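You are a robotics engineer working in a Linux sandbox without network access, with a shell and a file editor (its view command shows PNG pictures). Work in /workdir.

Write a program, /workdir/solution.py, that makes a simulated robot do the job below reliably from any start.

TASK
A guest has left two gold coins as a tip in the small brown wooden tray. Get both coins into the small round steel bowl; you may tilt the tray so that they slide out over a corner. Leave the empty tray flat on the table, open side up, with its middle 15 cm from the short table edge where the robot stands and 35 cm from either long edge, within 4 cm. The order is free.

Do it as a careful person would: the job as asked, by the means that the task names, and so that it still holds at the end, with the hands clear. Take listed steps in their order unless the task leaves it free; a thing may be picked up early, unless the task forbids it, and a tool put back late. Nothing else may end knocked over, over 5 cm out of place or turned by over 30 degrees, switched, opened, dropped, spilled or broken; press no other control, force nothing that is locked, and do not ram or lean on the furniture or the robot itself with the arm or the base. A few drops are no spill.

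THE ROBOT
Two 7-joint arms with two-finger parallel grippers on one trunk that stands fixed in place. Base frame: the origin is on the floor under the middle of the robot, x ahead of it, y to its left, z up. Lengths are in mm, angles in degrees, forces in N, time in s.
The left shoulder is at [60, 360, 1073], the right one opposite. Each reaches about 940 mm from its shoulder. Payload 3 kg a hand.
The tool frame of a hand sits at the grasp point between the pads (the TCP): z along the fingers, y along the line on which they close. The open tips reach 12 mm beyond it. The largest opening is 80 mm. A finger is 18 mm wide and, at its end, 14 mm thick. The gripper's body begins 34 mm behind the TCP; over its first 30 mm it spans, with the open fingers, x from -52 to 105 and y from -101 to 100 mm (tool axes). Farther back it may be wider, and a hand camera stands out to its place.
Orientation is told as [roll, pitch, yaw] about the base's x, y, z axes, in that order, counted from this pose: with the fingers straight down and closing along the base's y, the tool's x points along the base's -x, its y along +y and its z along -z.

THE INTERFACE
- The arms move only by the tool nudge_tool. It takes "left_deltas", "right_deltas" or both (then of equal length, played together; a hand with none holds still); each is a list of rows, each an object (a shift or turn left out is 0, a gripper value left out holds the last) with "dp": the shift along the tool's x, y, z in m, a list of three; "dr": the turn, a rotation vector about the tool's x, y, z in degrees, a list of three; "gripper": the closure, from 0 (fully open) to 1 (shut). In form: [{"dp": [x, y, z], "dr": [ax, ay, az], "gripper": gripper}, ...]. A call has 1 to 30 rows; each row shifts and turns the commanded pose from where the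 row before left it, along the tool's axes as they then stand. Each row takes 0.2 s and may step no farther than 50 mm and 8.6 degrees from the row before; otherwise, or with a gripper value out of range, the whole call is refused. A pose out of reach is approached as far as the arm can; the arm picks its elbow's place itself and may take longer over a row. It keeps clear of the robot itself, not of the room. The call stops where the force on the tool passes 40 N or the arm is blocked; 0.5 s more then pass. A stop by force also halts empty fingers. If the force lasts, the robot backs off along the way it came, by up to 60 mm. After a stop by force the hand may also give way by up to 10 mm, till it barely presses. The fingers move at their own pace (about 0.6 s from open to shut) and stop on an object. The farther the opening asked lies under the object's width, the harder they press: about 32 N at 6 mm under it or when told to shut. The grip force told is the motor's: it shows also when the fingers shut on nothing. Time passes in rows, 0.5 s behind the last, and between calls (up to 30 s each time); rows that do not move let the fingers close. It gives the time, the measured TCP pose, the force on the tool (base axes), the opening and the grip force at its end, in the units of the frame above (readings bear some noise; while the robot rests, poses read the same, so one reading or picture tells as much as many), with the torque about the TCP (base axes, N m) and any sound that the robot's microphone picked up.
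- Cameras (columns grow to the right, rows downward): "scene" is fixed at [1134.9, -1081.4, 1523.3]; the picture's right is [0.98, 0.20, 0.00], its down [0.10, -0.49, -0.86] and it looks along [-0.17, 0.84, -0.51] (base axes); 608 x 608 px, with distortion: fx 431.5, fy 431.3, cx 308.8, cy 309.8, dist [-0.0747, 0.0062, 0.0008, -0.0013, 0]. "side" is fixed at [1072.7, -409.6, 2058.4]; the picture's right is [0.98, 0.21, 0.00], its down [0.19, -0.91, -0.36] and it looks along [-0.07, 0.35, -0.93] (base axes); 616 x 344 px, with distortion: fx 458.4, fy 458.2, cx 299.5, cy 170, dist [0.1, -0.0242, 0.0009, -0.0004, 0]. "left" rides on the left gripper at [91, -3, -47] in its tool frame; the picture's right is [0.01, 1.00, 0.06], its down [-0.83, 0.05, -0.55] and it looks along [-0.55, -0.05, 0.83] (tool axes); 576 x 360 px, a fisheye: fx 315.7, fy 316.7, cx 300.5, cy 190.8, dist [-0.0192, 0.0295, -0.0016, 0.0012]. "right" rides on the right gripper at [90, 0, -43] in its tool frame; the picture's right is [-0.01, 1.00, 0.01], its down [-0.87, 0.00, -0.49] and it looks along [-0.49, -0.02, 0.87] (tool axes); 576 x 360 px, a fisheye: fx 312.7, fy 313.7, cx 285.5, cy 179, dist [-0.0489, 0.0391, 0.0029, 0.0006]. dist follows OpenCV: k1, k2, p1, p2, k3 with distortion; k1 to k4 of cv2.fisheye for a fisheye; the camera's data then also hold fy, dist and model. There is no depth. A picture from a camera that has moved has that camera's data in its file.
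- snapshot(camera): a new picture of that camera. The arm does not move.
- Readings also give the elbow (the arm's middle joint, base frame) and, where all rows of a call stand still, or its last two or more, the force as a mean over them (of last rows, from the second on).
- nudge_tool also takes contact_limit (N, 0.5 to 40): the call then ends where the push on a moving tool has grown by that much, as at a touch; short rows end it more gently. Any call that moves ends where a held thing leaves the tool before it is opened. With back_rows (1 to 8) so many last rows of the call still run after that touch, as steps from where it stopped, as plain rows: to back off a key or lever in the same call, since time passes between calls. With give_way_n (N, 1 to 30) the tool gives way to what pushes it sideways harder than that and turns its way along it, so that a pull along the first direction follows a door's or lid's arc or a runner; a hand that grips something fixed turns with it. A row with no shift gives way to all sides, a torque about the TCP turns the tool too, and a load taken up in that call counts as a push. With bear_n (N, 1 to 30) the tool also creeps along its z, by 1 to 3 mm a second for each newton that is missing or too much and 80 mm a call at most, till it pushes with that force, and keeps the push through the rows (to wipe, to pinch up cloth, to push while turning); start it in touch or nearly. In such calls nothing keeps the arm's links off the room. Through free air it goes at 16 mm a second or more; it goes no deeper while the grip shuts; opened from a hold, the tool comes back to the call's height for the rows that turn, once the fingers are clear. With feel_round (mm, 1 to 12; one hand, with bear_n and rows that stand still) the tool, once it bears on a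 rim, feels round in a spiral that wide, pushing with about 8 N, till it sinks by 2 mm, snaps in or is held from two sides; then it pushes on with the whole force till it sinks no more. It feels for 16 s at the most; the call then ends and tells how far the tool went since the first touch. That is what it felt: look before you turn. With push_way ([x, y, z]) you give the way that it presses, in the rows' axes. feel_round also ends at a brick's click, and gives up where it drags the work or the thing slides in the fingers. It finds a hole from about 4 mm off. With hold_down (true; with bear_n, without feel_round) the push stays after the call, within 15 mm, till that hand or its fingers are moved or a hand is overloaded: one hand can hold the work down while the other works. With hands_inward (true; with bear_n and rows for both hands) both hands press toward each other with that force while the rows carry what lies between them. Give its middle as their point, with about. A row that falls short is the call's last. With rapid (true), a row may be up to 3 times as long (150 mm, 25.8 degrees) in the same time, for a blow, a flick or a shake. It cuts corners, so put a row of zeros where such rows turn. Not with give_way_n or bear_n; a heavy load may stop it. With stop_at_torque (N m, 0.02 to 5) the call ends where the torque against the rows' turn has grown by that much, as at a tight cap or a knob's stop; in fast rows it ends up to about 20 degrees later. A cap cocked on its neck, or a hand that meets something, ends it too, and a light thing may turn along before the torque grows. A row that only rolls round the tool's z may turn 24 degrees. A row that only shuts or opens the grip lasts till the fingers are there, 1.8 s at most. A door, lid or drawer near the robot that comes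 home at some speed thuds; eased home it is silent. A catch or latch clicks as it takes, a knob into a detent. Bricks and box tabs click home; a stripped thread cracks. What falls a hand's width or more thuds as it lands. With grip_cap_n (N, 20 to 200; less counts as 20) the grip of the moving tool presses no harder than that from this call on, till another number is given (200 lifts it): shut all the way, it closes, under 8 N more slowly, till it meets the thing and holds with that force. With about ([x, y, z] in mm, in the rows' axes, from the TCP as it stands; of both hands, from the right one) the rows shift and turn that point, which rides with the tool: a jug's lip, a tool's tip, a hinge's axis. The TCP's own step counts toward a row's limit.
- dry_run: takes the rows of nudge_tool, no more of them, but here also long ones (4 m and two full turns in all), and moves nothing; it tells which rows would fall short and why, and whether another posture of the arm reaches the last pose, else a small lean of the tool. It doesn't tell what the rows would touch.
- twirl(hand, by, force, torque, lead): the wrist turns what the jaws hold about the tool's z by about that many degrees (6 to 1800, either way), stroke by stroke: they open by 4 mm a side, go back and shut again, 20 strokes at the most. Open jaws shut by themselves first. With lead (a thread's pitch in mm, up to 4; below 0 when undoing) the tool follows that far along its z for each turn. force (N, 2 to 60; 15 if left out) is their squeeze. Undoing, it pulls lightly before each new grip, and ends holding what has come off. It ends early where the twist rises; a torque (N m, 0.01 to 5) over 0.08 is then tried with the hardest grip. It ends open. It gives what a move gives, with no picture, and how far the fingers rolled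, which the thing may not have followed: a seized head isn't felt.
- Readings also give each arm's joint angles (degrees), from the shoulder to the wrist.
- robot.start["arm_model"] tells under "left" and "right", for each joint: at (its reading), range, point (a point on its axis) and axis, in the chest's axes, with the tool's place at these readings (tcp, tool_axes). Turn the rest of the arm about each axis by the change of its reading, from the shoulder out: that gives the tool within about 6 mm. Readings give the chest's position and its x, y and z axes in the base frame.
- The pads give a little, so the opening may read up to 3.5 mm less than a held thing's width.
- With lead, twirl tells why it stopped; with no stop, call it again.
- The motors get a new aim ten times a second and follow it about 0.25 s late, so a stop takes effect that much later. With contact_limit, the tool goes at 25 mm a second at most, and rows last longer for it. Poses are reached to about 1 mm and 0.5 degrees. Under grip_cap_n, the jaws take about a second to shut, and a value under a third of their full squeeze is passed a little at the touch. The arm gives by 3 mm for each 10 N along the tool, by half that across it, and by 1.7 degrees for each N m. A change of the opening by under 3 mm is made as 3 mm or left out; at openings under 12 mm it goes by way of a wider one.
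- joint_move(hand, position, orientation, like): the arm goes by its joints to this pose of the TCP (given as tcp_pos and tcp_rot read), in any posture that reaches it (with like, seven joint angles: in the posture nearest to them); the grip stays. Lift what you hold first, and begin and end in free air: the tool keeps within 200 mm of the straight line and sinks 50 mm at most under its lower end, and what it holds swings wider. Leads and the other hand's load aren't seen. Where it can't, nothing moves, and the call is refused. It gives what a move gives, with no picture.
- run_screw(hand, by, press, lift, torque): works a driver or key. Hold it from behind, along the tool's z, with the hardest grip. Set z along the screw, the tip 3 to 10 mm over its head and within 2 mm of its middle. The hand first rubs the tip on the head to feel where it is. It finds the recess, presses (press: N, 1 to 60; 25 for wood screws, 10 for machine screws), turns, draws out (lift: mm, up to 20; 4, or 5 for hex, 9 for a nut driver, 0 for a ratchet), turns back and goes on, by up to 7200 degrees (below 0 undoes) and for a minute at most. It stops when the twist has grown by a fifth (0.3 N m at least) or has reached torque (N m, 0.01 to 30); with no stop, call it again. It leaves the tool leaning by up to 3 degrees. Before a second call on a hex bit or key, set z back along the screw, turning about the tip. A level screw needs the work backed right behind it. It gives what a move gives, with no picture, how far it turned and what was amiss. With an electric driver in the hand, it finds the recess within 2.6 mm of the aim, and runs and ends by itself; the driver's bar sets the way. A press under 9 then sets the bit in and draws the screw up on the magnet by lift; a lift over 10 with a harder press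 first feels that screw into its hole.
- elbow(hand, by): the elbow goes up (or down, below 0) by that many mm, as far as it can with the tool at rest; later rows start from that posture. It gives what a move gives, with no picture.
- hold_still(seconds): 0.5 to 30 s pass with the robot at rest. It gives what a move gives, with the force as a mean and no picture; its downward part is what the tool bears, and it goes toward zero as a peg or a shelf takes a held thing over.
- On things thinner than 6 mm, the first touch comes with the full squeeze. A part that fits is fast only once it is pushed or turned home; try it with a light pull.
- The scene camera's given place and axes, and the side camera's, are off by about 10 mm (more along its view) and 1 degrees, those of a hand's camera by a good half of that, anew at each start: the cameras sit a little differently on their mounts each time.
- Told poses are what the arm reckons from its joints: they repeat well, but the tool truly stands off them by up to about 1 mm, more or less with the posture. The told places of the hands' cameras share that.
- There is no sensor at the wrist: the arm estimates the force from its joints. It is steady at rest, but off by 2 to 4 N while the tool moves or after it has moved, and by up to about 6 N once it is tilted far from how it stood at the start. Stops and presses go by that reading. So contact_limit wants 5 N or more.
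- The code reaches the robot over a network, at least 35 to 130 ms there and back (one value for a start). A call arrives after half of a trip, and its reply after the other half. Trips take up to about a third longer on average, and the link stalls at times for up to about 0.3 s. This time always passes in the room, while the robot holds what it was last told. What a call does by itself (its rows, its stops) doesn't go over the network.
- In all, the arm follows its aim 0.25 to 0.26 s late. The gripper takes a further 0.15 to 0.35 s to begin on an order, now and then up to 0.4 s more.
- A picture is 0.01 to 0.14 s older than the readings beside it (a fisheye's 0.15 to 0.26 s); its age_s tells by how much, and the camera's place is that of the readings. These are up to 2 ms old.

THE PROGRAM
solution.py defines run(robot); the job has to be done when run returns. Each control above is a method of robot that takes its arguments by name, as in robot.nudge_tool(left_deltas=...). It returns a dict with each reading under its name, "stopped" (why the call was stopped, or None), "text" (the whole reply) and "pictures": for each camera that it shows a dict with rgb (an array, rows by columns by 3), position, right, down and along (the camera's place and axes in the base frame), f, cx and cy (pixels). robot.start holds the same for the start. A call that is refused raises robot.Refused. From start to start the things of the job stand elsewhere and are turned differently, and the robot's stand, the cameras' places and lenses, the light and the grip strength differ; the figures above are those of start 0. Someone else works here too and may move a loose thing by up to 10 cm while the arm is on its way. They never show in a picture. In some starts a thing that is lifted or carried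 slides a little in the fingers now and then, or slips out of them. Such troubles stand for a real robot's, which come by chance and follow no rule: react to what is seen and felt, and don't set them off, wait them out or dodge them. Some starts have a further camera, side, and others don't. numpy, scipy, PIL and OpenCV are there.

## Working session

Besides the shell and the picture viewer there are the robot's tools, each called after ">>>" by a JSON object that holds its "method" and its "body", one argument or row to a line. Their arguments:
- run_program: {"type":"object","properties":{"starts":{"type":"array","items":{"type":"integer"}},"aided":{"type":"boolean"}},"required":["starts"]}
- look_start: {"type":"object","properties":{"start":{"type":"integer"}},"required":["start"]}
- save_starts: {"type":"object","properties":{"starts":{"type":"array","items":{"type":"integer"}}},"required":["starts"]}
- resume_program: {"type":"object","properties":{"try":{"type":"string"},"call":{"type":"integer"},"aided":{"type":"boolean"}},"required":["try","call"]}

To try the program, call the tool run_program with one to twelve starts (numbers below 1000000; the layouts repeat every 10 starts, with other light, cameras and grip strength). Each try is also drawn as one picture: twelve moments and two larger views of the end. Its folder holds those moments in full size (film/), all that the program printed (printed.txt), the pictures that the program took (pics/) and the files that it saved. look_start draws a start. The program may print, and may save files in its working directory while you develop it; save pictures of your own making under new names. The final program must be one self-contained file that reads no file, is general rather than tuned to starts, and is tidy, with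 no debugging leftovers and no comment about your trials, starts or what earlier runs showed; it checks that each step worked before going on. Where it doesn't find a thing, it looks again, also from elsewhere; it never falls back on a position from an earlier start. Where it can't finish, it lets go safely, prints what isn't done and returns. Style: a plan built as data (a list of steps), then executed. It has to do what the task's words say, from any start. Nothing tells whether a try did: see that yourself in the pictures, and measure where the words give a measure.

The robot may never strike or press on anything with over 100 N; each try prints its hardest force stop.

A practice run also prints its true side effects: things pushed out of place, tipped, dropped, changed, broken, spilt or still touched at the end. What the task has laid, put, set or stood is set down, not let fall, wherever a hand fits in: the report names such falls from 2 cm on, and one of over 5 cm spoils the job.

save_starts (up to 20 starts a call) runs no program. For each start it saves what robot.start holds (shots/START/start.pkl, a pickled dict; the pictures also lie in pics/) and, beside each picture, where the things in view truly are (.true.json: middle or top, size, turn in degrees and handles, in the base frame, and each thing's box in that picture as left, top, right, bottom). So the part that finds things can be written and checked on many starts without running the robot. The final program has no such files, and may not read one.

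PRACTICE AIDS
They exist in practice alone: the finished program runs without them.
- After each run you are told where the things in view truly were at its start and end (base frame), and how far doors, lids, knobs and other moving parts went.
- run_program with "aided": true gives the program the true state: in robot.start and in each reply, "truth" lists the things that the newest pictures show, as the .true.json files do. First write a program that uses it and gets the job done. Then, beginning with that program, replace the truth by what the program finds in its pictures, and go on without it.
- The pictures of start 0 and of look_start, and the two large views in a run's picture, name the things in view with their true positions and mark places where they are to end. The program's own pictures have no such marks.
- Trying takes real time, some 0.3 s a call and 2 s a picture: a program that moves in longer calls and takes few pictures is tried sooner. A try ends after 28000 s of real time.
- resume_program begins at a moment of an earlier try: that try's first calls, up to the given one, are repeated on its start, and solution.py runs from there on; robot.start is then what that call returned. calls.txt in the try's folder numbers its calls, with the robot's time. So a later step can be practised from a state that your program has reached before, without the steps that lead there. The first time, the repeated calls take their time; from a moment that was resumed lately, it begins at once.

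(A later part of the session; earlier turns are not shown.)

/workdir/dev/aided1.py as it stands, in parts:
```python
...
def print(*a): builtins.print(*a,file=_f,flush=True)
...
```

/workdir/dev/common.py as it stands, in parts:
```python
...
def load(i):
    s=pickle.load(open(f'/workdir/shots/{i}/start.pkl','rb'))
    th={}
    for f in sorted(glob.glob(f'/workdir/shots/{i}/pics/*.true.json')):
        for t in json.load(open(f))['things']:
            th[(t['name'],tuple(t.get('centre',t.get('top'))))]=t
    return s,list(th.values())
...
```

```bash
cd /workdir && sed -n 1000,1469p solution.py
```

```text
        if not stay_low:
            high = self.table.z + OVER_ALL
            paths.append([with_z(end, max(end[2], high)) for end in ends] + [target])
        path = min(paths, key=cost)
        if cost(path) > IMPOSSIBLE:
            raise OutOfReach("there is no clear path")
        return path


# ---------------------------------------------------------------- the steps

class Job:
    """The actions of the plan. Each checks its own result and raises Failed if it isn't there."""

    def __init__(self, robot):
        self.robot, self.arms, self.scene = robot, Arms(robot), None
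        self.mount_errors = {hand: np.zeros(6) for hand in HANDS}
        self.casts = {hand: np.zeros(2) for hand in HANDS}
        self.surveys = itertools.cycle(SURVEYS)
        self.latest = {hand: self.view(hand, robot.start) for hand in HANDS}
        self.survey_views = list(self.latest.values())
        self.working = None         # the hand that is out over the table
        self.unload = None          # how to set down what it holds
        self.delivered = 0          # coins in the bowl
        self.lost_at = []           # where the hand was when it lost a coin
        self.lost_over_bowl = False
        self.remedies = []          # what may bring a lost coin to lie flat, the likeliest first
        self.misses = 0             # pinches that have failed in a row
        self.bowl_shifted = False
        self.doubted = []           # places where a last look has missed a thing once

    # Looking.

    def view(self, hand, reply):
        view = View(hand, reply["pictures"][hand], self.arms.tool(hand),
                    self.arms.opening(hand), self.mount_errors[hand])
        view.cast = self.casts[hand]
        return view

    def snap(self, hand):
        self.latest[hand] = self.view(hand, self.robot.snapshot(camera=hand))
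        return self.latest[hand]

    def sweep(self):
        """Views of the whole table from both hands; other ones than the last time."""
        if self.working:
            self.park(self.working)
        self.working = None
        views = []
        for pose in next(self.surveys):
            targets = {hand: self.arms.mirrored(hand, pose) for hand in HANDS}
            self.arms.go(targets, opening=WIDE_OPEN)
            views += [self.snap(hand) for hand in HANDS]
        return views

    def survey(self):
        views = self.survey_views = self.survey_views[-8:] + self.sweep()
        found = next(filter(None, (calibrate(views, z) for z in TABLE_HEIGHTS)), None)
        table = found and find_table(views, found[0])
        if not table:
            raise Failed("the table wasn't found")
        self.mount_errors = found[1]
        for hand in HANDS:
            self.casts[hand] = colour_cast([view for view in views if view.hand == hand], table)
        for view in views:
            view.cast = self.casts[view.hand]
        tray = next(filter(None, (find_tray(view, table) for view in reversed(views))), None)
        bowl = measure_bowl(views, table)
        if not tray or not bowl:
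            raise Failed(f"the {'bowl' if tray else 'tray'} wasn't found")
        self.scene = Scene(self.arms, table, tray, bowl)
        for view in views:
            self.scene.standing = update_standing(view, table, self.scene.standing)

    def look(self, xy, way, prefer=None):
        """Look at a spot with the hand that suits best. Returns the view and what it shows."""
        options = {hand: self.scene.viewpoint(hand, xy, way, self.latest[hand]) for hand in HANDS}
        hand = min(HANDS, key=lambda h: options[h][0] + 40 * (h != (prefer or self.working)))
        try:
            if options[hand][0] < IMPOSSIBLE:
                self.travel(hand, options[hand][1], opening=WIDE_OPEN)
        except OutOfReach:
            pass                                # the view from where the hand has got to may do
        view = self.snap(hand)
        return view, self.scene.update(view)

    def inspect(self, name, prefer=None):
        """A close view of the tray or the bowl, wherever it now is."""
        for _ in range(2):
            for way in WAYS_TO_LOOK:
                aim = getattr(self.scene, name).xy
                view, shows = self.look(aim, way, prefer)
                if length(getattr(self.scene, name).xy - aim) > 40:
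                    view, shows = self.look(getattr(self.scene, name).xy, WAYS_TO_LOOK[0], prefer)
                if shows[name]:
                    return view
            for view in self.sweep():
                self.scene.update(view)
        raise Hopeless(f"the {name} is no longer to be seen")

    def confirm(self, there, name, xy):
        """Judge a last look before going down. What is found again at the same place is trusted."""
        if not there and all(length(xy - place) > 4 for place in self.doubted):
            self.doubted.append(xy)
            raise Failed(f"the {name} doesn't show where it was")

    # Moving.

    def rise(self, hand):
        pose = self.arms.pose(hand)
        if pose[2] < self.scene.table.z + HOVER - 4:
            self.arms.go({hand: with_z(pose, self.scene.table.z + HOVER)}, CARRY / 2)

    def park(self, hand):
        self.rise(hand)
        for pose in self.scene.route(hand, self.arms.mirrored(hand, PARK)):
            self.arms.go({hand: pose}, opening=WIDE_OPEN)

    def travel(self, hand, target, opening):
        """Take an empty hand to a pose, with the other one out of its way."""
        if self.working != hand:
            self.park(OTHER[hand])
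            self.working = hand
        self.rise(hand)
        for pose in self.scene.route(hand, target):
            self.arms.go({hand: pose}, opening=opening)

    def better_hand(self, choice, trouble):
        """The hand for which a choice of the scene costs less, and what was chosen for it."""
        options = [(*choice(hand), hand) for hand in HANDS]
        cost, chosen, hand = min(options, key=lambda option: option[0])
        if cost >= IMPOSSIBLE:
            raise Failed(trouble)
        return hand, chosen

    def let_go(self):
        """Set down whatever is held, and lift the hand clear."""
        if self.unload:
            self.unload()
            self.unload = None
        if self.working:
            self.rise(self.working)

    def clear_hands(self):
        self.let_go()
        if self.working:
            self.park(self.working)

    # The tray.

    def place_tray(self):
        scene = self.scene
        nearer = "left" if scene.tray.xy[1] > 0 else "right"
        for carried in (False, True):
            self.inspect("tray", self.working or nearer)
            miss = length(scene.tray.xy - scene.goal)
            if miss < 18:
                return
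            place = scene.tray_place()
            if miss < min(length(place.xy - scene.goal) + 12, 36):
                return
            if carried:
                raise Failed(f"the tray lies {miss:.0f} mm from its place")
            self.carry_tray(place)

    def carry_tray(self, place, raised=None):
        arms, scene, tray = self.arms, self.scene, self.scene.tray
        hand, (take, leave, *tilts) = self.better_hand(lambda h: scene.tray_grip(h, place, raised),
                                                       "no hand can carry the tray")
        self.travel(hand, with_z(take, scene.table.z + HOVER), TRAY_OPENING)
        seen = find_tray(self.snap(hand), scene.table, expected=tray)
        self.confirm(seen and seen.lies_like(tray), "tray", tray.xy)
        if arms.lower(hand, take, GENTLE):
            raise Failed("the fingers met something above the tray's wall")

        def set_down():
            arms.lower(hand, with_z(arms.pose(hand), take[2] - 1), CREEP)
            arms.grip(hand, TRAY_OPENING)

        self.unload = set_down
        if not 0.5 < arms.grip(hand, 0) < 2 * Tray.WALL:
            raise Failed("the fingers didn't close on the tray's wall")
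        arms.go({hand: with_z(take, take[2] + TRAY_LIFT)}, GENTLE)
        hand_axes = heading([take[3], take[3] + 90])
        load = Tray(hand_axes @ (tray.xy - take[:2]), tray.yaw - take[3], tray.size)
        bowl, arrival = scene.bowl, with_z(leave, leave[2] + TRAY_LIFT)
        for corner in scene.route(hand, arrival, stay_low=True, load=load):
            legs = int(length(corner[:2] - arms.pose(hand)[:2]) / 130) + 1
            for pose in np.linspace(arms.pose(hand), corner, legs + 1)[1:]:
                scene.bowl = find_bowl(self.snap(OTHER[hand]), scene.table, bowl) or bowl
                if length(scene.bowl.xy - bowl.xy) > 10:
                    raise Failed("the bowl has moved")
                arms.go({hand: pose}, CARRY)
                if arms.opening(hand) < 0.5:
                    raise Failed("the tray slipped out")
        for pose in tilts:
            level = arms.pose(hand)
            arms.go({hand: pose}, GENTLE)
            arms.play({hand: [{}] * 5})
            arms.go({hand: level}, GENTLE)
        self.let_go()
        scene.tray = place

    # Coins that have slipped out.

    def note_loss(self, source, spot):
        """A coin was lost between these places. It may now rest on or against a wall there."""
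        tray, bowl = self.scene.tray, self.scene.bowl
        crossing = min(np.linspace(source, spot, 50), key=tray.wall_gap)
        local = tray.axes @ (crossing - tray.xy)
        outward = tray.axes * np.copysign(1, local)[:, None]
        sides = outward[np.argsort(tray.size / 2 - np.abs(local))]
        remedies = [partial(self.tilt_tray, side) for side in (*sides, sides[0])]
        at_bowl = bool(length(spot - bowl.xy) < bowl.radius)
        remedies.insert(0 if at_bowl else 2, partial(self.shift_bowl, source))
        self.remedies = remedies + self.remedies
        self.lost_over_bowl |= at_bowl
        self.lost_at.insert(0, spot)

    def tilt_tray(self, side):
        """Draw that side of the tray back and raise it: a coin on or at its wall falls flat."""
        scene = self.scene
        self.inspect("tray")
        back = Tray(scene.tray.xy - 45 * side, scene.tray.yaw, scene.tray.size)
        fits = scene.tray_room(back) > 8 and scene.table.inset(back.xy) > 90
        self.carry_tray(back if fits else scene.tray, raised=side)

    def shift_bowl(self, away_from):
        """Push the bowl a little, once only: a coin that leans on it falls flat."""
        arms, scene = self.arms, self.scene
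        if self.bowl_shifted:
            return
        self.inspect("bowl")
        hand, pose = self.better_hand(lambda h: scene.bowl_push(h, away_from),
                                      "no hand can shift the bowl")
        self.travel(hand, with_z(pose, scene.table.z + HOVER), 18)
        if arms.lower(hand, pose, GENTLE):
            raise Failed("the fingers met something beside the bowl")
        self.bowl_shifted = True
        for far in (BOWL_SHIFT + 8, BOWL_SHIFT):
            arms.go({hand: shifted_by(pose, far * heading(pose[3]))}, GENTLE)
        self.inspect("bowl")

    def topple_coin(self, view):
        """Push a coin over that this view shows on its edge. Returns whether there was one."""
        arms, scene = self.arms, self.scene
        upright = find_upright_coins(view, scene.table)
        for (coin, facing), hand in itertools.product(upright, (view.hand, OTHER[view.hand])):
            cost, (pose, end) = scene.topple(hand, coin, facing)
            if cost < IMPOSSIBLE and scene.in_the_open(view, coin):
                self.travel(hand, with_z(pose, scene.table.z + HOVER), 0)
                if arms.lower(hand, pose, GENTLE):
                    raise Failed("the fingers met something beside the coin")
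                arms.go({hand: end}, GENTLE)
                return True
        return False

    # The coins.

    def bowl_cost(self, hand):
        return self.scene.release(hand)[0] + 5 * (hand != self.working)

    def coin_hand(self):
        return min(HANDS, key=self.bowl_cost)

    def look_for_coins(self, spots, ways):
        for way, spot in itertools.product(ways, spots):
            view, _ = self.look(spot, way, self.coin_hand())
            if self.topple_coin(view):
                view, _ = self.look(spot, way, self.coin_hand())
            if coins := self.scene.loose_coins(view):
                return coins
        return []

    def seek_coins(self):
        """Coins outside the bowl: in the tray and where one was lost, then all over the table."""
        scene, table = self.scene, self.scene.table

        def nearby():
            return (scene.loose_coins(self.inspect("tray", self.coin_hand()))
                    or self.look_for_coins([*self.lost_at[:1], scene.tray.xy], WAYS_TO_LOOK))

        coins = [] if self.misses >= 4 and self.remedies else nearby()
        while self.remedies and not coins:
            self.misses = 0
            self.remedies.pop(0)()
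            coins = nearby()
        offsets = combinations((220, 0, -220), (80, 250, 420)).T
        spots = table.edge + offsets @ heading([table.yaw + 90, table.yaw])
        return coins or self.look_for_coins(spots, WAYS_TO_LOOK[:1])

    def touch_down(self, hand, pose):
        """Lower the fingertips onto the surface that they should meet in this pose."""
        arms = self.arms
        if not arms.lower(hand, with_z(pose, pose[2] + 7), GENTLE):
            for _ in range(2):
                touched = arms.lower(hand, with_z(pose, pose[2] - 8), CREEP)
                if arms.pose(hand)[2] < pose[2] + 1.5:
                    break
            if touched and arms.pose(hand)[2] < pose[2] + 6:
                arms.play({hand: [{"dp": [0.0, 0.0, 0.0008]}]})
                return
        raise Failed("the fingertips didn't touch where they should")

    def drag_coin(self, coin, others, opening):
        arms, scene = self.arms, self.scene
        hand, (pose, end) = self.better_hand(lambda h: scene.drag(h, coin, others, opening),
                                             "no hand can get at the coin")
        self.travel(hand, with_z(pose, scene.table.z + HOVER), 0)
        self.touch_down(hand, pose)
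        arms.play(arms.line({hand: with_z(end, arms.pose(hand)[2])}, 2 * CREEP), bear_n=4)

    def holds_coin(self, hand):
        return abs(self.arms.opening(hand) - 2 * COIN_RADIUS + 1.5) < 7

    def carry_coin(self, hand, target, step):
        for pose in self.scene.route(hand, target, stay_low=True):
            self.arms.go({hand: pose}, step)
            if not self.holds_coin(hand):
                raise Failed("the coin slipped out")

    def take_coin(self, hand, coin, pose, opening):
        arms, scene = self.arms, self.scene
        self.travel(hand, with_z(pose, scene.table.z + HOVER), opening)
        view = self.snap(hand)
        near = [c for c in scene.loose_coins(view) if length(c.xy - coin.xy) < 5]
        self.confirm(near or not scene.in_the_open(view, coin), "coin", coin.xy)
        if near:
            pose[:2] += (near[0].xy - coin.xy) / 2
        self.touch_down(hand, pose)
        rest = arms.pose(hand)
        lifted = scene.table.z + scene.bowl.height + 6 + TIP
        if scene.tray.distance(coin.xy) > 0:
            floor = scene.table.z + Tray.WALL
            rest = np.array([*scene.tray.xy, floor + TIP, wrapped(scene.tray.yaw, 180), 0])

        def put_in_tray():
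            if self.holds_coin(hand):
                arms.go({hand: with_z(arms.pose(hand), lifted + 3)}, CARRY / 2)
                self.carry_coin(hand, with_z(rest, lifted), CARRY)
                arms.lower(hand, with_z(rest, rest[2] + 3), GENTLE)
            else:
                self.note_loss(coin.xy, arms.pose(hand)[:2])
            if arms.opening(hand) > 0.3:
                arms.grip(hand, arms.opening(hand) + 6)

        self.unload = put_in_tray
        arms.grip(hand, 0)
        if not self.holds_coin(hand):
            raise Failed("the fingers didn't close on the coin")
        self.carry_coin(hand, with_z(pose, lifted), CARRY / 2)

    def drop_in_bowl(self, hand):
        arms, scene = self.arms, self.scene
        cost, pose = scene.release(hand)
        if cost >= IMPOSSIBLE:
            raise Failed(f"the {hand} hand can't get into the bowl")
        dip = COIN_RADIUS * np.sin(np.radians(abs(pose[4])))
        self.carry_coin(hand, with_z(pose, pose[2] - RELEASE + scene.bowl.height + 6 + dip), CARRY)
        self.confirm(shows_rim(self.snap(hand), scene.table, scene.bowl), "bowl", scene.bowl.xy)
        arms.lower(hand, pose, GENTLE)
        if not self.holds_coin(hand):
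            return
        if arms.pose(hand)[2] > pose[2] + 8:
            raise Failed("the fingers met the bowl's rim")
        arms.grip(hand, arms.opening(hand) + 6)
        arms.grip(hand, 14)                     # narrow, so that the bowl isn't lifted along
        if self.holds_coin(hand):
            raise Failed("the coin stayed between the fingers")

    def transfer(self, coins):
        """Put the nearest of these coins into the bowl. After misses, vary the coin and grip."""
        scene = self.scene
        others = sorted(coins, key=lambda c: length(c.xy - scene.bowl.xy))
        coin = others.pop(self.misses // 3 % len(others))
        opening = 2 * coin.radius + 9 + 5 * (self.misses % 2)
        pinches = {hand: scene.pinch(hand, coin, others, opening) for hand in HANDS}
        hand = min(HANDS, key=lambda h: pinches[h][0] + min(self.bowl_cost(h), IMPOSSIBLE / 2))
        self.misses += 1
        if pinches[hand][0] >= IMPOSSIBLE or self.misses % 3 == 0:
            self.drag_coin(coin, others, opening)
            raise Failed("the coin had to be dragged into the open first")
        self.take_coin(hand, coin, pinches[hand][1], opening)
        self.misses = 0
        if self.delivered + len(coins) >= COINS:
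            self.lost_at, self.remedies = [], []
        if not self.lost_at or scene.tray.distance(coin.xy) > 0:
            self.lost_over_bowl = False         # the lost coin has turned up
        self.drop_in_bowl(hand)
        self.unload = None
        self.check_bowl()
        self.delivered += 1

    def check_bowl(self):
        scene = self.scene
        further = (self.look(scene.bowl.xy, way)[0] for way in WAYS_TO_LOOK[:0:-1])
        views = itertools.chain([self.inspect("bowl")], further)
        if not any(shows_coin_in_bowl(view, scene.table, scene.bowl) for view in views):
            raise Failed("no coin shows in the bowl")

    def fill_bowl(self):
        view = self.inspect("bowl", self.coin_hand())
        first_may_be_in = self.lost_over_bowl and not self.delivered
        if first_may_be_in and shows_coin_in_bowl(view, self.scene.table, self.scene.bowl):
            self.delivered, self.lost_over_bowl = 1, False
        while self.delivered < COINS:
            if coins := self.seek_coins():
                self.transfer(coins)
            elif self.lost_over_bowl:
                self.check_bowl()
                print("A coin fell over the bowl and shows nowhere else; it is taken to be in it.")
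                return
            else:
                raise Hopeless("no further coin is to be seen outside the bowl")

    def leave_no_coin(self):
        spots = [self.scene.bowl.xy, self.scene.tray.xy]
        if coins := self.look_for_coins(spots, (WAYS_TO_LOOK[0], WAYS_TO_LOOK[-1])):
            self.transfer(coins)
            raise Failed("a coin was still outside the bowl")


# ---------------------------------------------------------------- the plan

@dataclass
class Step:
    aim: str
    action: Callable[[Job], None]
    tries: int
    vital: bool = False     # the steps after it make no sense without it


PLAN = [
    Step("find the table, the tray and the bowl", Job.survey, 3, vital=True),
    Step("lay the tray at its place", Job.place_tray, 7),
    Step("put both coins into the bowl", Job.fill_bowl, 24),
    Step("see that no coin is left outside", Job.leave_no_coin, 5),
    Step("lay the tray at its place", Job.place_tray, 4),
]
LAST_STEP = Step("take the hands clear", Job.clear_hands, 3)


def attempt(job, step):
    """Try a step until it works, each time from empty hands. Returns what was amiss, or None."""
    trouble = None
    for _ in range(step.tries):
        try:
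            job.let_go()
            step.action(job)
            return None
        except (Failed, job.robot.Refused) as error:
            trouble = str(error)
            print(f"{step.aim}: {trouble}")
            if isinstance(error, Hopeless):
                break
    return trouble


def run(robot):
    job = Job(robot)
    troubles = {step.aim: "not begun" for step in PLAN}
    try:
        for step in PLAN:
            troubles[step.aim] = attempt(job, step)
            if troubles[step.aim] and step.vital:
                break
    finally:
        troubles[LAST_STEP.aim] = attempt(job, LAST_STEP)
    undone = [f"Not done: {aim} ({trouble})." for aim, trouble in troubles.items() if trouble]
    print("\n".join(undone) or "Done: both coins are in the bowl, and the tray lies at its place.")
```

>>> {"method": "run_program", "body": {
  "starts": [800120,811231,822342,833453,844564,855675,866786,877897,888908,899019]
}}

```text
start 800120: the program ran to its end; ended at 105 s after 76 calls; force stops 0; side effects: none; picture: runs/023_start800120/film.png
truly, at the start (base frame, mm): coin middle [698.0, -236.0, 754.0], turned -5.0 degrees; small steel bowl middle [666.0, 103.0, 767.0], turned 5.0 degrees; coin middle [751.0, -240.0, 754.0], turned -5.0 degrees; bill tray middle [725.0, -238.0, 760.0], turned -5.0 degrees; first aisle table top [1069.0, -75.0, 749.0], turned -5.0 degrees; nozzle cap middle [867.0, -107.0, 936.0], turned 33.0 degrees; jar cap middle [936.0, 6.0, 822.0], turned 67.0 degrees; ketchup bottle middle [867.0, -107.0, 829.0], turned 33.0 degrees; chilli flakes jar middle [936.0, 6.0, 780.0], turned 67.0 degrees; jar cap middle [950.0, -128.0, 822.0], turned -167.0 degrees; spoon middle [1015.0, -76.0, 832.0],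 turned -148.0 degrees
truly, at the end (base frame, mm): coin middle [666.0, 103.0, 755.0], turned 0.0 degrees; small steel bowl middle [666.0, 103.0, 767.0], turned 5.0 degrees; coin middle [666.0, 103.0, 754.0], turned 0.0 degrees; bill tray middle [622.0, -40.0, 760.0], turned -4.0 degrees; first aisle table top [1069.0, -75.0, 749.0], turned -5.0 degrees
Done: both coins are in the bowl, and the tray lies at its place.

start 811231: the program ran to its end; ended at 105 s after 76 calls; force stops 0; side effects: none; picture: runs/023_start811231/film.png
truly, at the start (base frame, mm): coin middle [686.0, -220.0, 753.0], turned -5.0 degrees; small steel bowl middle [770.0, 4.0, 767.0], turned 13.0 degrees; coin middle [734.0, -224.0, 753.0], turned -5.0 degrees; bill tray middle [710.0, -222.0, 759.0], turned -5.0 degrees; first aisle table top [1054.0, -59.0, 748.0], turned -5.0 degrees; nozzle cap middle [870.0, -27.0, 935.0], turned -11.0 degrees; ketchup bottle middle [870.0, -27.0, 828.0], turned -11.0 degrees; jar cap middle [969.0, 28.0, 822.0], turned 79.0 degrees
truly, at the end (base frame, mm): coin middle [768.0, 6.0, 755.0], turned -32.0 degrees; small steel bowl middle [769.0, 5.0, 767.0], turned 12.0 degrees; coin middle [770.0, 6.0, 753.0], turned -43.0 degrees; bill tray middle [615.0, -29.0, 759.0], turned -5.0 degrees; first aisle table top [1054.0, -59.0, 748.0], turned -5.0 degrees
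Done: both coins are in the bowl, and the tray lies at its place.

start 822342: the program ran to its end; ended at 115 s after 77 calls; force stops 0; side effects: none; picture: runs/023_start822342/film.png
truly, at the start (base frame, mm): coin middle [718.0, -101.0, 747.0], turned 4.0 degrees; small steel bowl middle [793.0, 219.0, 760.0], turned -64.0 degrees; coin middle [769.0, -98.0, 747.0], turned 4.0 degrees; bill tray middle [743.0, -100.0, 753.0], turned 4.0 degrees; first aisle table top [1061.0, 111.0, 741.0], turned 4.0 degrees; nozzle cap middle [866.0, 45.0, 928.0], turned -14.0 degrees; ketchup bottle middle [866.0, 45.0, 821.0], turned -14.0 degrees; jar cap middle [977.0, 201.0, 815.0], turned 29.0 degrees
truly, at the end (base frame, mm): coin middle [793.0, 219.0, 748.0], turned 24.0 degrees; small steel bowl middle [793.0, 219.0, 760.0], turned -64.0 degrees; coin middle [793.0, 217.0, 746.0], turned 19.0 degrees; bill tray middle [611.0, 81.0, 753.0], turned 4.0 degrees; first aisle table top [1061.0, 111.0, 741.0], turned 4.0 degrees
Done: both coins are in the bowl, and the tray lies at its place.

start 833453: the program ran to its end; ended at 114 s after 78 calls; force stops 0; side effects: none; picture: runs/023_start833453/film.png
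truly, at the start (base frame, mm): coin middle [671.0, -124.0, 756.0], turned -2.0 degrees; small steel bowl middle [774.0, 136.0, 769.0], turned 163.0 degrees; coin middle [725.0, -126.0, 756.0], turned -2.0 degrees; bill tray middle [698.0, -125.0, 762.0], turned -2.0 degrees; nozzle cap middle [850.0, 24.0, 938.0], turned -63.0 degrees; ketchup bottle middle [850.0, 24.0, 831.0], turned -63.0 degrees
truly, at the end (base frame, mm): coin middle [775.0, 139.0, 758.0], turned 3.0 degrees; small steel bowl middle [775.0, 138.0, 769.0], turned 163.0 degrees; coin middle [776.0, 139.0, 756.0], turned 2.0 degrees; bill tray middle [586.0, 69.0, 762.0], turned -2.0 degrees; first aisle table top [1034.0, 54.0, 751.0], turned -2.0 degrees
Done: both coins are in the bowl, and the tray lies at its place.

start 844564: the program ran to its end; ended at 468 s after 282 calls; force stops 0; side effects: none; picture: runs/023_start844564/film.png
truly, at the start (base frame, mm): coin middle [684.0, -218.0, 743.0], turned -5.0 degrees; small steel bowl middle [775.0, 75.0, 757.0], turned 67.0 degrees; coin middle [731.0, -223.0, 743.0], turned -5.0 degrees; bill tray middle [708.0, -221.0, 749.0], turned -5.0 degrees; first aisle table top [1053.0, -61.0, 738.0], turned -5.0 degrees; nozzle cap middle [884.0, 5.0, 925.0], turned -54.0 degrees; ketchup bottle middle [884.0, 5.0, 818.0], turned -54.0 degrees
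truly, at the end (base frame, mm): coin middle [787.0, 78.0, 746.0], turned 20.0 degrees; small steel bowl middle [790.0, 80.0, 757.0], turned 67.0 degrees; coin middle [789.0, 80.0, 744.0], turned 25.0 degrees; bill tray middle [607.0, -21.0, 749.0], turned -6.0 degrees; first aisle table top [1053.0, -61.0, 738.0], turned -5.0 degrees
put both coins into the bowl: stopped in row 12 (left hand): the held thing left the tool; the commanded pose is now the measured one
put both coins into the bowl: stopped in row 4 (right hand): the held thing left the tool; the commanded pose is now the measured one
A coin fell over the bowl and shows nowhere else; it is taken to be in it.
Done: both coins are in the bowl, and the tray lies at its place.

start 855675: the program ran to its end; ended at 108 s after 78 calls; force stops 0; side effects: none; picture: runs/023_start855675/film.png
truly, at the start (base frame, mm): coin middle [676.0, -76.0, 755.0], turned 5.0 degrees; small steel bowl middle [719.0, 72.0, 769.0], turned -12.0 degrees; coin middle [725.0, -72.0, 755.0], turned 5.0 degrees; bill tray middle [701.0, -74.0, 761.0], turned 5.0 degrees; nozzle cap middle [813.0, 174.0, 937.0], turned 10.0 degrees; ketchup bottle middle [813.0, 174.0, 830.0], turned 10.0 degrees; jar cap middle [895.0, 196.0, 824.0], turned 89.0 degrees
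truly, at the end (base frame, mm): coin middle [711.0, 78.0, 757.0], turned -6.0 degrees; small steel bowl middle [711.0, 77.0, 769.0], turned -14.0 degrees; coin middle [714.0, 76.0, 755.0], turned -4.0 degrees; bill tray middle [570.0, 105.0, 761.0], turned 5.0 degrees; nozzle cap middle [813.0, 174.0, 937.0], turned 10.0 degrees
Done: both coins are in the bowl, and the tray lies at its place.

start 866786: the program ran to its end; ended at 120 s after 77 calls; force stops 0; side effects: none; picture: runs/023_start866786/film.png
truly, at the start (base frame, mm): coin middle [640.0, -208.0, 747.0], turned -4.0 degrees; small steel bowl middle [787.0, 61.0, 760.0], turned -103.0 degrees; coin middle [693.0, -211.0, 747.0], turned -4.0 degrees; bill tray middle [666.0, -209.0, 754.0], turned -4.0 degrees; first aisle table top [1008.0, -43.0, 742.0], turned -4.0 degrees; nozzle cap middle [830.0, -49.0, 929.0], turned 7.0 degrees
truly, at the end (base frame, mm): coin middle [784.0, 59.0, 749.0], turned -9.0 degrees; small steel bowl middle [787.0, 61.0, 760.0], turned -103.0 degrees; coin middle [788.0, 60.0, 747.0], turned -19.0 degrees; bill tray middle [559.0, -12.0, 754.0], turned -4.0 degrees; first aisle table top [1008.0, -43.0, 742.0], turned -4.0 degrees
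Done: both coins are in the bowl, and the tray lies at its place.

start 877897: the program ran to its end; ended at 112 s after 77 calls; force stops 0; side effects: none; picture: runs/023_start877897/film.png
truly, at the start (base frame, mm): coin middle [723.0, -105.0, 751.0], turned 2.0 degrees; small steel bowl middle [662.0, 209.0, 765.0], turned -20.0 degrees; coin middle [772.0, -103.0, 751.0], turned 2.0 degrees; bill tray middle [747.0, -104.0, 757.0], turned 2.0 degrees; nozzle cap middle [860.0, 135.0, 933.0], turned -31.0 degrees; ketchup bottle middle [860.0, 135.0, 826.0], turned -31.0 degrees; jar cap middle [971.0, 182.0, 820.0], turned 95.0 degrees; chilli flakes jar middle [971.0, 182.0, 777.0], turned 95.0 degrees
truly, at the end (base frame, mm): coin middle [662.0, 208.0, 753.0], turned 28.0 degrees; small steel bowl middle [661.0, 208.0, 765.0], turned -19.0 degrees; coin middle [660.0, 207.0, 751.0], turned 13.0 degrees; bill tray middle [627.0, 90.0, 757.0], turned 2.0 degrees; first aisle table top [1070.0, 99.0, 746.0], turned 2.0 degrees
Done: both coins are in the bowl, and the tray lies at its place.

start 888908: the program ran to its end; ended at 108 s after 77 calls; force stops 0; side effects: none; picture: runs/023_start888908/film.png
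truly, at the start (base frame, mm): coin middle [695.0, -124.0, 756.0], turned 1.0 degrees; small steel bowl middle [771.0, 88.0, 769.0], turned 125.0 degrees; coin middle [749.0, -123.0, 756.0], turned 1.0 degrees; bill tray middle [722.0, -123.0, 762.0], turned 1.0 degrees; first aisle table top [1049.0, 71.0, 750.0], turned 1.0 degrees; nozzle cap middle [886.0, 22.0, 937.0], turned -13.0 degrees
truly, at the end (base frame, mm): coin middle [771.0, 86.0, 757.0], turned 11.0 degrees; small steel bowl middle [771.0, 88.0, 769.0], turned 125.0 degrees; coin middle [769.0, 86.0, 755.0], turned 5.0 degrees; bill tray middle [603.0, 67.0, 762.0], turned 0.0 degrees; first aisle table top [1049.0, 71.0, 750.0], turned 1.0 degrees
Done: both coins are in the bowl, and the tray lies at its place.

start 899019: the program ran to its end; ended at 113 s after 78 calls; force stops 0; side effects: none; picture: runs/023_start899019/film.png
truly, at the start (base frame, mm): coin middle [714.0, -122.0, 746.0], turned 0.0 degrees; small steel bowl middle [800.0, -12.0, 759.0], turned 108.0 degrees; coin middle [765.0, -122.0, 746.0], turned 0.0 degrees; bill tray middle [739.0, -122.0, 752.0], turned 0.0 degrees; first aisle table top [1069.0, 68.0, 741.0], turned 0.0 degrees; nozzle cap middle [907.0, 40.0, 928.0], turned -28.0 degrees; ketchup bottle middle [907.0, 40.0, 821.0], turned -28.0 degrees
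truly, at the end (base frame, mm): coin middle [795.0, -8.0, 748.0], turned -16.0 degrees; small steel bowl middle [797.0, -8.0, 759.0], turned 105.0 degrees; coin middle [797.0, -10.0, 746.0], turned -10.0 degrees; bill tray middle [622.0, 69.0, 752.0], turned 0.0 degrees; first aisle table top [1069.0, 68.0, 741.0], turned 0.0 degrees
Done: both coins are in the bowl, and the tray lies at its place.
```

View /workdir/runs/023_start844564/film.png

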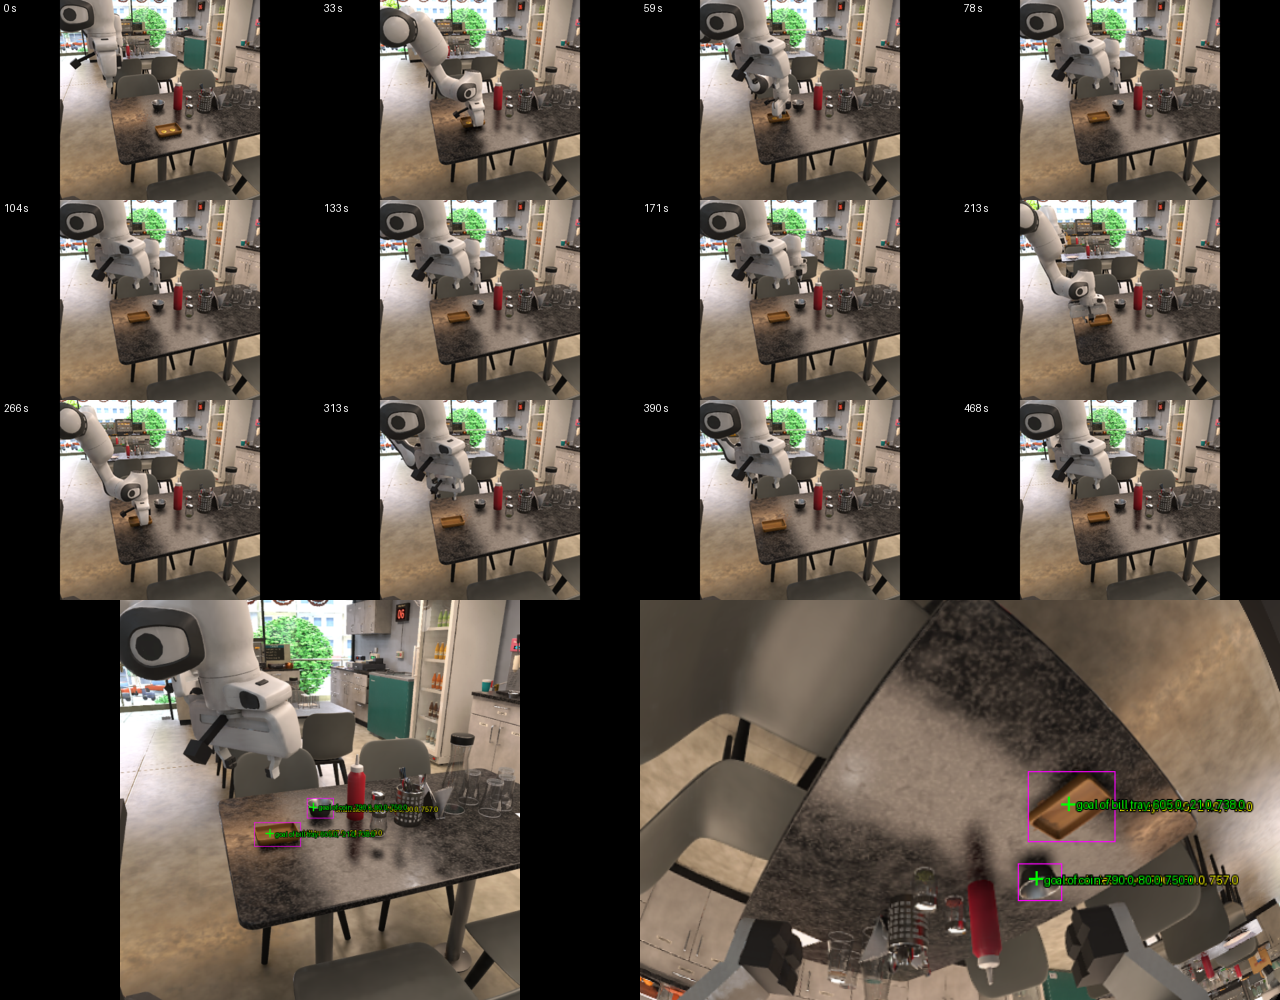

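```bash
cd /workdir/runs/023_start844564 && ls && cat printed.txt && cut -c1-170 calls.txt | sed -n 30,120p; ls pics | tail -12
```

```text
calls.txt
film
film.png
pics
printed.txt
solution.py
put both coins into the bowl: stopped in row 12 (left hand): the held thing left the tool; the commanded pose is now the measured one
put both coins into the bowl: stopped in row 4 (right hand): the held thing left the tool; the commanded pose is now the measured one
A coin fell over the bowl and shows nowhere else; it is taken to be in it.
Done: both coins are in the bowl, and the tray lies at its place.
30 47.8 s nudge_tool
31 51.0 s nudge_tool
32 51.2 s snapshot
33 53.3 s nudge_tool
34 53.4 s snapshot
35 55.9 s nudge_tool
36 56.0 s snapshot
37 59.1 s nudge_tool
38 62.1 s nudge_tool
39 63.0 s nudge_tool
40 64.6 s nudge_tool
41 66.5 s nudge_tool
42 69.2 s nudge_tool
43 69.3 s snapshot
44 71.4 s nudge_tool
45 72.8 s nudge_tool
46 74.5 s nudge_tool
47 76.1 s nudge_tool
48 77.6 s nudge_tool
49 77.7 s snapshot
50 79.8 s nudge_tool
51 80.0 s snapshot
52 82.6 s nudge_tool
53 82.7 s snapshot
54 85.8 s nudge_tool
55 88.8 s nudge_tool
56 89.6 s nudge_tool
57 91.2 s nudge_tool
58 93.1 s nudge_tool
59 96.3 s nudge_tool
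60 97.3 s nudge_tool
61 98.9 s nudge_tool
62 99.0 s snapshot
63 101.1 s nudge_tool
64 101.2 s snapshot
65 103.6 s nudge_tool
66 103.8 s snapshot
67 106.3 s nudge_tool
68 106.4 s snapshot
69 108.8 s nudge_tool
70 109.0 s snapshot
71 111.5 s nudge_tool
72 111.7 s snapshot
73 114.9 s nudge_tool
74 115.1 s snapshot
75 117.6 s nudge_tool
76 117.8 s snapshot
77 121.6 s nudge_tool
78 121.8 s snapshot
79 124.3 s nudge_tool
80 124.4 s snapshot
81 127.4 s nudge_tool
82 127.5 s snapshot
83 130.0 s nudge_tool
84 130.2 s snapshot
85 132.6 s nudge_tool
86 132.8 s snapshot
87 136.3 s nudge_tool
88 140.3 s nudge_tool
89 142.2 s nudge_tool
90 144.4 s nudge_tool
91 145.9 s nudge_tool
92 147.3 s nudge_tool
93 149.2 s nudge_tool
94 149.4 s snapshot
95 153.2 s nudge_tool
96 156.4 s nudge_tool
97 156.5 s snapshot
98 159.2 s nudge_tool
99 159.4 s snapshot
100 161.9 s nudge_tool
101 162.1 s snapshot
102 164.5 s nudge_tool
103 164.7 s snapshot
104 167.2 s nudge_tool
105 167.3 s snapshot
106 170.6 s nudge_tool
107 170.8 s snapshot
108 173.4 s nudge_tool
109 173.5 s snapshot
110 177.2 s nudge_tool
111 177.3 s snapshot
112 179.9 s nudge_tool
113 180.0 s snapshot
114 182.9 s nudge_tool
115 183.1 s snapshot
116 185.6 s nudge_tool
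117 185.7 s snapshot
118 187.8 s nudge_tool
119 187.9 s snapshot
120 191.4 s nudge_tool
303_left.json
303_left.png
306_left.json
306_left.png
308_left.json
308_left.png
311_right.json
311_right.png
315_left.json
315_left.png
322_right.json
322_right.png
```

```bash
cd /workdir/runs/023_start844564 && cut -c1-120 calls.txt | sed -n 120,282p | paste - - - - | column -t | cut -c1-200; ls pics | grep png | tr '\n' ' '; ls film; python - <<'E'
import json,glob
for f in sorted(glob.glob('pics/*_right.json')):
    d=json.load(open(f)); print(f, [round(v) for v in d['position']])
E
```

```text
000_left.png 000_right.png 000_scene.png 000_side.png 002_left.png 003_right.png 006_left.png 007_right.png 009_left.png 010_right.png 012_left.png 013_right.png 017_right.png 019_right.png 024_left.png 027_left.png 035_right.png 039_left.png 041_left.png 043_left.png 052_left.png 060_left.png 062_left.png 064_left.png 076_left.png 078_left.png 081_left.png 083_left.png 085_left.png 088_left.png 090_left.png 093_left.png 095_left.png 098_left.png 100_left.png 102_left.png 105_left.png 115_right.png 118_left.png 121_left.png 123_left.png 125_left.png 127_left.png 130_left.png 132_left.png 134_left.png 137_left.png 139_left.png 141_left.png 143_left.png 147_right.png 151_left.png 163_left.png 165_left.png 168_left.png 170_left.png 172_left.png 174_left.png 177_left.png 179_left.png 181_left.png 183_left.png 185_left.png 188_left.png 191_right.png 196_left.png 207_left.png 209_left.png 211_left.png 214_left.png 216_left.png 218_left.png 220_left.png 222_left.png 225_left.png 227_left.png 229_left.png 231_left.png 234_right.png 239_left.png 248_left.png 250_left.png 252_left.png 254_left.png 256_left.png 258_left.png 260_left.png 263_left.png 265_left.png 267_left.png 269_left.png 271_left.png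 273_left.png 276_left.png 278_left.png 280_left.png 282_left.png 284_left.png 286_left.png 288_left.png 290_left.png 294_right.png 296_right.png 299_left.png 301_left.png 303_left.png 306_left.png 308_left.png 311_right.png 315_left.png 322_right.png 00_0s.png
01_33s.png
02_59s.png
03_78s.png
04_104s.png
05_133s.png
06_171s.png
07_213s.png
08_266s.png
09_313s.png
10_390s.png
11_468s.png
pics/000_right.json [332, -313, 1127]
pics/003_right.json [514, -127, 1128]
pics/007_right.json [506, -340, 1110]
pics/010_right.json [424, -184, 1035]
pics/013_right.json [407, -198, 1186]
pics/017_right.json [584, -214, 944]
pics/019_right.json [615, -249, 846]
pics/035_right.json [483, -13, 944]
pics/115_right.json [614, 84, 1004]
pics/147_right.json [535, -103, 846]
pics/191_right.json [508, -94, 845]
pics/234_right.json [487, -144, 847]
pics/294_right.json [732, -258, 944]
pics/296_right.json [647, 10, 1004]
pics/311_right.json [460, -131, 846]
pics/322_right.json [483, -13, 943]bash: column: command not found
```

```bash
cd /workdir/runs/023_start844564 && sed -n 120,282p calls.txt | sed 's/nudge_tool/N/; s/snapshot/S/' | tr '\n' '|'; python - <<'E'
import json,cv2,numpy as np
names=['147_right','151_left','191_right','196_left','234_right','239_left','248_left','299_left','301_left','303_left','311_right','322_right']
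ims=[]
for n in names:
    im=cv2.imread(f'pics/{n}.png'); cv2.putText(im,n,(5,20),0,0.7,(0,255,255),2); ims.append(cv2.resize(im,(512,320)))
cv2.imwrite('/workdir/dev/m844564.png',np.vstack([np.hstack(ims[i:i+3]) for i in range(0,12,3)]))
E
```

```text
120 191.4 s N|121 194.9 s N|122 195.1 s S|123 198.2 s N|124 199.9 s N|125 201.4 s N|126 201.6 s S|127 203.1 s N|128 204.9 s N|129 206.6 s N|130 208.4 s N|131 211.6 s N|132 213.3 s N|133 214.9 s N|134 218.1 s N|135 221.5 s N|136 221.7 s S|137 224.2 s N|138 224.4 s S|139 227.1 s N|140 227.3 s S|141 229.9 s N|142 230.0 s S|143 232.8 s N|144 233.0 s S|145 236.3 s N|146 236.5 s S|147 239.3 s N|148 239.4 s S|149 242.9 s N|150 243.0 s S|151 245.9 s N|152 246.1 s S|153 249.0 s N|154 249.2 s S|155 251.8 s N|156 252.0 s S|157 253.9 s N|158 254.1 s S|159 257.7 s N|160 260.9 s N|161 261.1 s S|162 264.2 s N|163 265.8 s N|164 267.3 s N|165 267.4 s S|166 268.9 s N|167 270.8 s N|168 272.4 s N|169 274.3 s N|170 277.6 s N|171 279.2 s N|172 281.0 s N|173 284.0 s N|174 287.4 s N|175 287.5 s S|176 290.3 s N|177 290.5 s S|178 293.4 s N|179 293.6 s S|180 296.4 s N|181 296.5 s S|182 299.5 s N|183 299.6 s S|184 302.9 s N|185 303.1 s S|186 306.0 s N|187 306.2 s S|188 309.6 s N|189 309.7 s S|190 312.7 s N|191 312.8 s S|192 316.0 s N|193 316.2 s S|194 318.9 s N|195 319.1 s S|196 321.0 s N|197 321.4 s S|198 324.9 s N|199 327.9 s N|200 328.1 s S|201 331.2 s N|202 332.8 s N|203 334.5 s N|204 334.6 s S|205 336.2 s N|206 337.5 s N|207 340.4 s N|208 342.0 s N|209 343.5 s N|210 346.4 s N|211 349.8 s N|212 349.9 s S|213 352.4 s N|214 352.6 s S|215 354.0 s N|216 354.2 s S|217 357.1 s N|218 357.2 s S|219 360.2 s N|220 360.3 s S|221 363.3 s N|222 363.5 s S|223 366.6 s N|224 366.7 s S|225 370.3 s N|226 370.5 s S|227 373.4 s N|228 373.6 s S|229 377.2 s N|230 377.3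 s S|231 380.5 s N|232 380.6 s S|233 383.6 s N|234 383.8 s S|235 386.7 s N|236 386.9 s S|237 390.1 s N|238 390.3 s S|239 392.8 s N|240 392.9 s S|241 395.0 s N|242 395.2 s S|243 398.4 s N|244 398.6 s S|245 401.1 s N|246 401.3 s S|247 403.8 s N|248 403.9 s S|249 407.2 s N|250 407.3 s S|251 409.7 s N|252 409.8 s S|253 414.6 s N|254 417.6 s N|255 418.0 s S|256 421.4 s N|257 421.5 s S|258 425.4 s N|259 428.8 s N|260 428.9 s S|261 432.2 s N|262 432.4 s S|263 435.6 s N|264 435.8 s S|265 439.1 s N|266 439.2 s S|267 441.2 s N|268 441.4 s S|269 445.1 s N|270 447.9 s N|271 448.1 s S|272 451.2 s N|273 452.9 s N|274 454.3 s N|275 454.4 s S|276 456.4 s N|277 459.7 s N|278 461.3 s N|279 463.2 s N|280 464.6 s N|281 464.8 s S|282 468.2 s N|
```

View /workdir/dev/m844564.png

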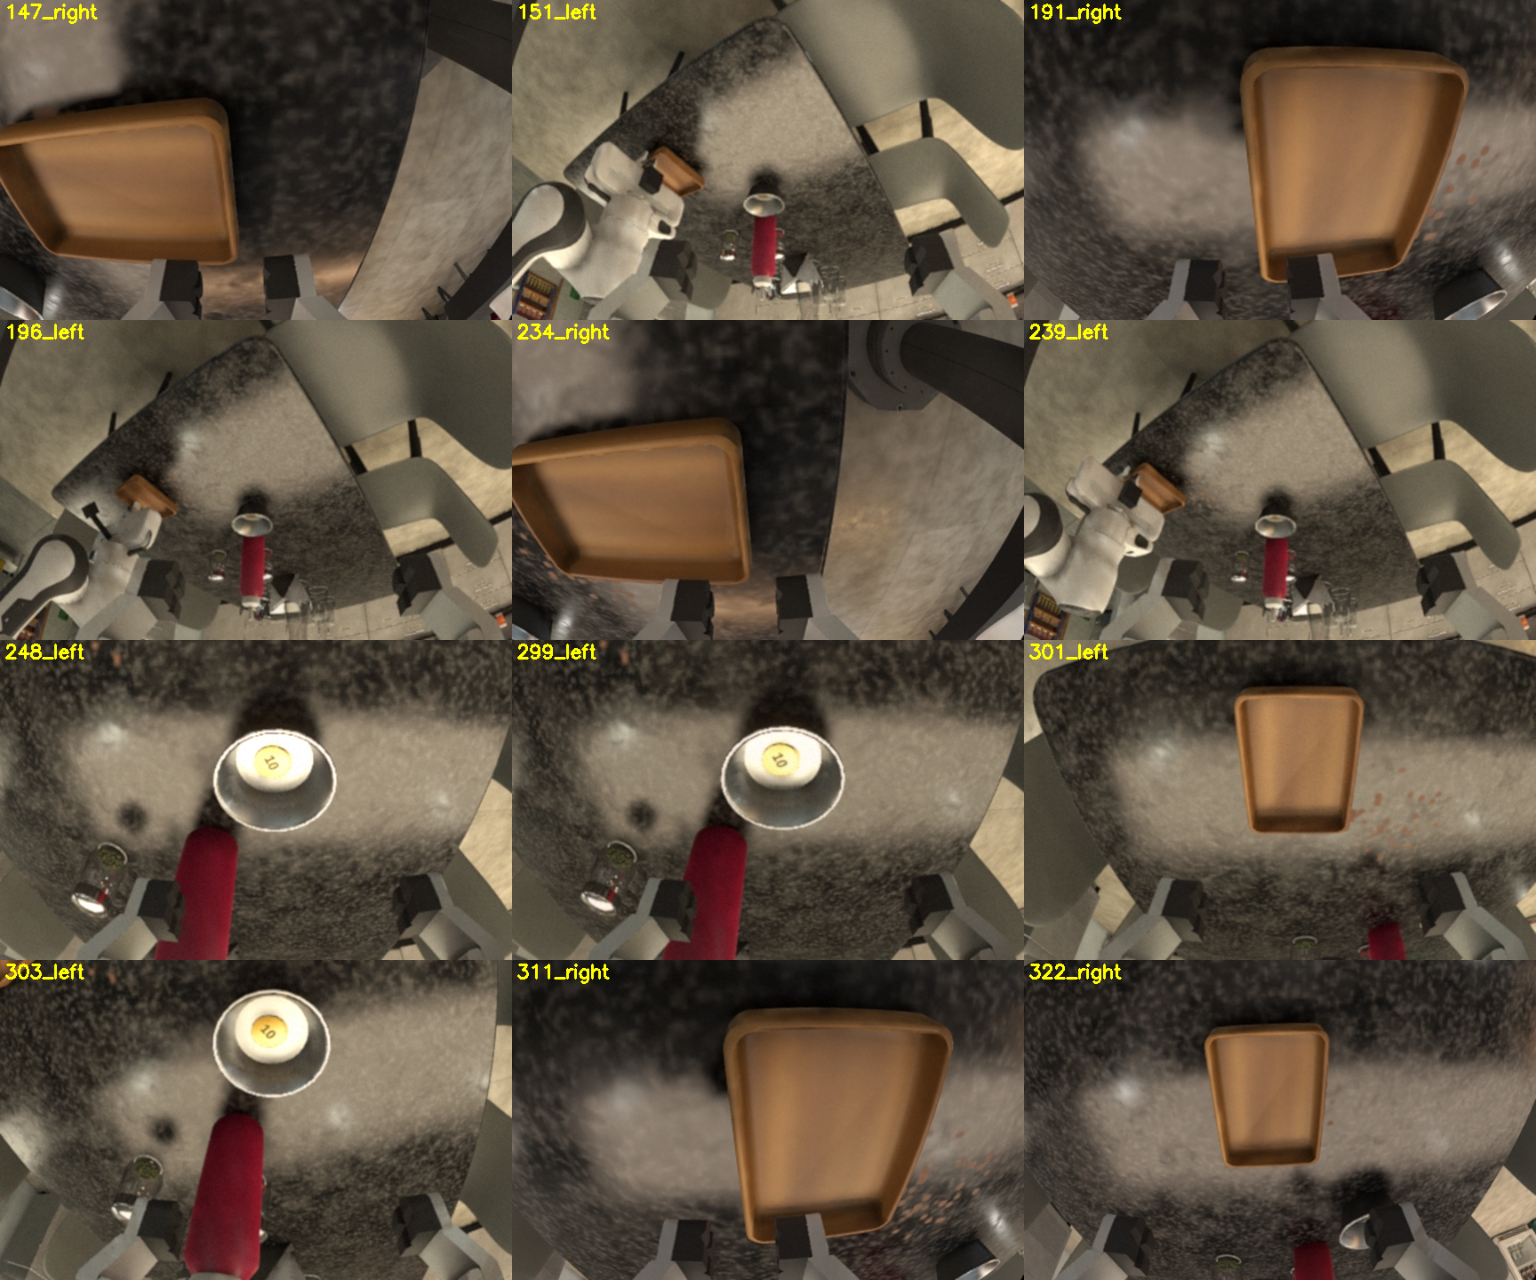

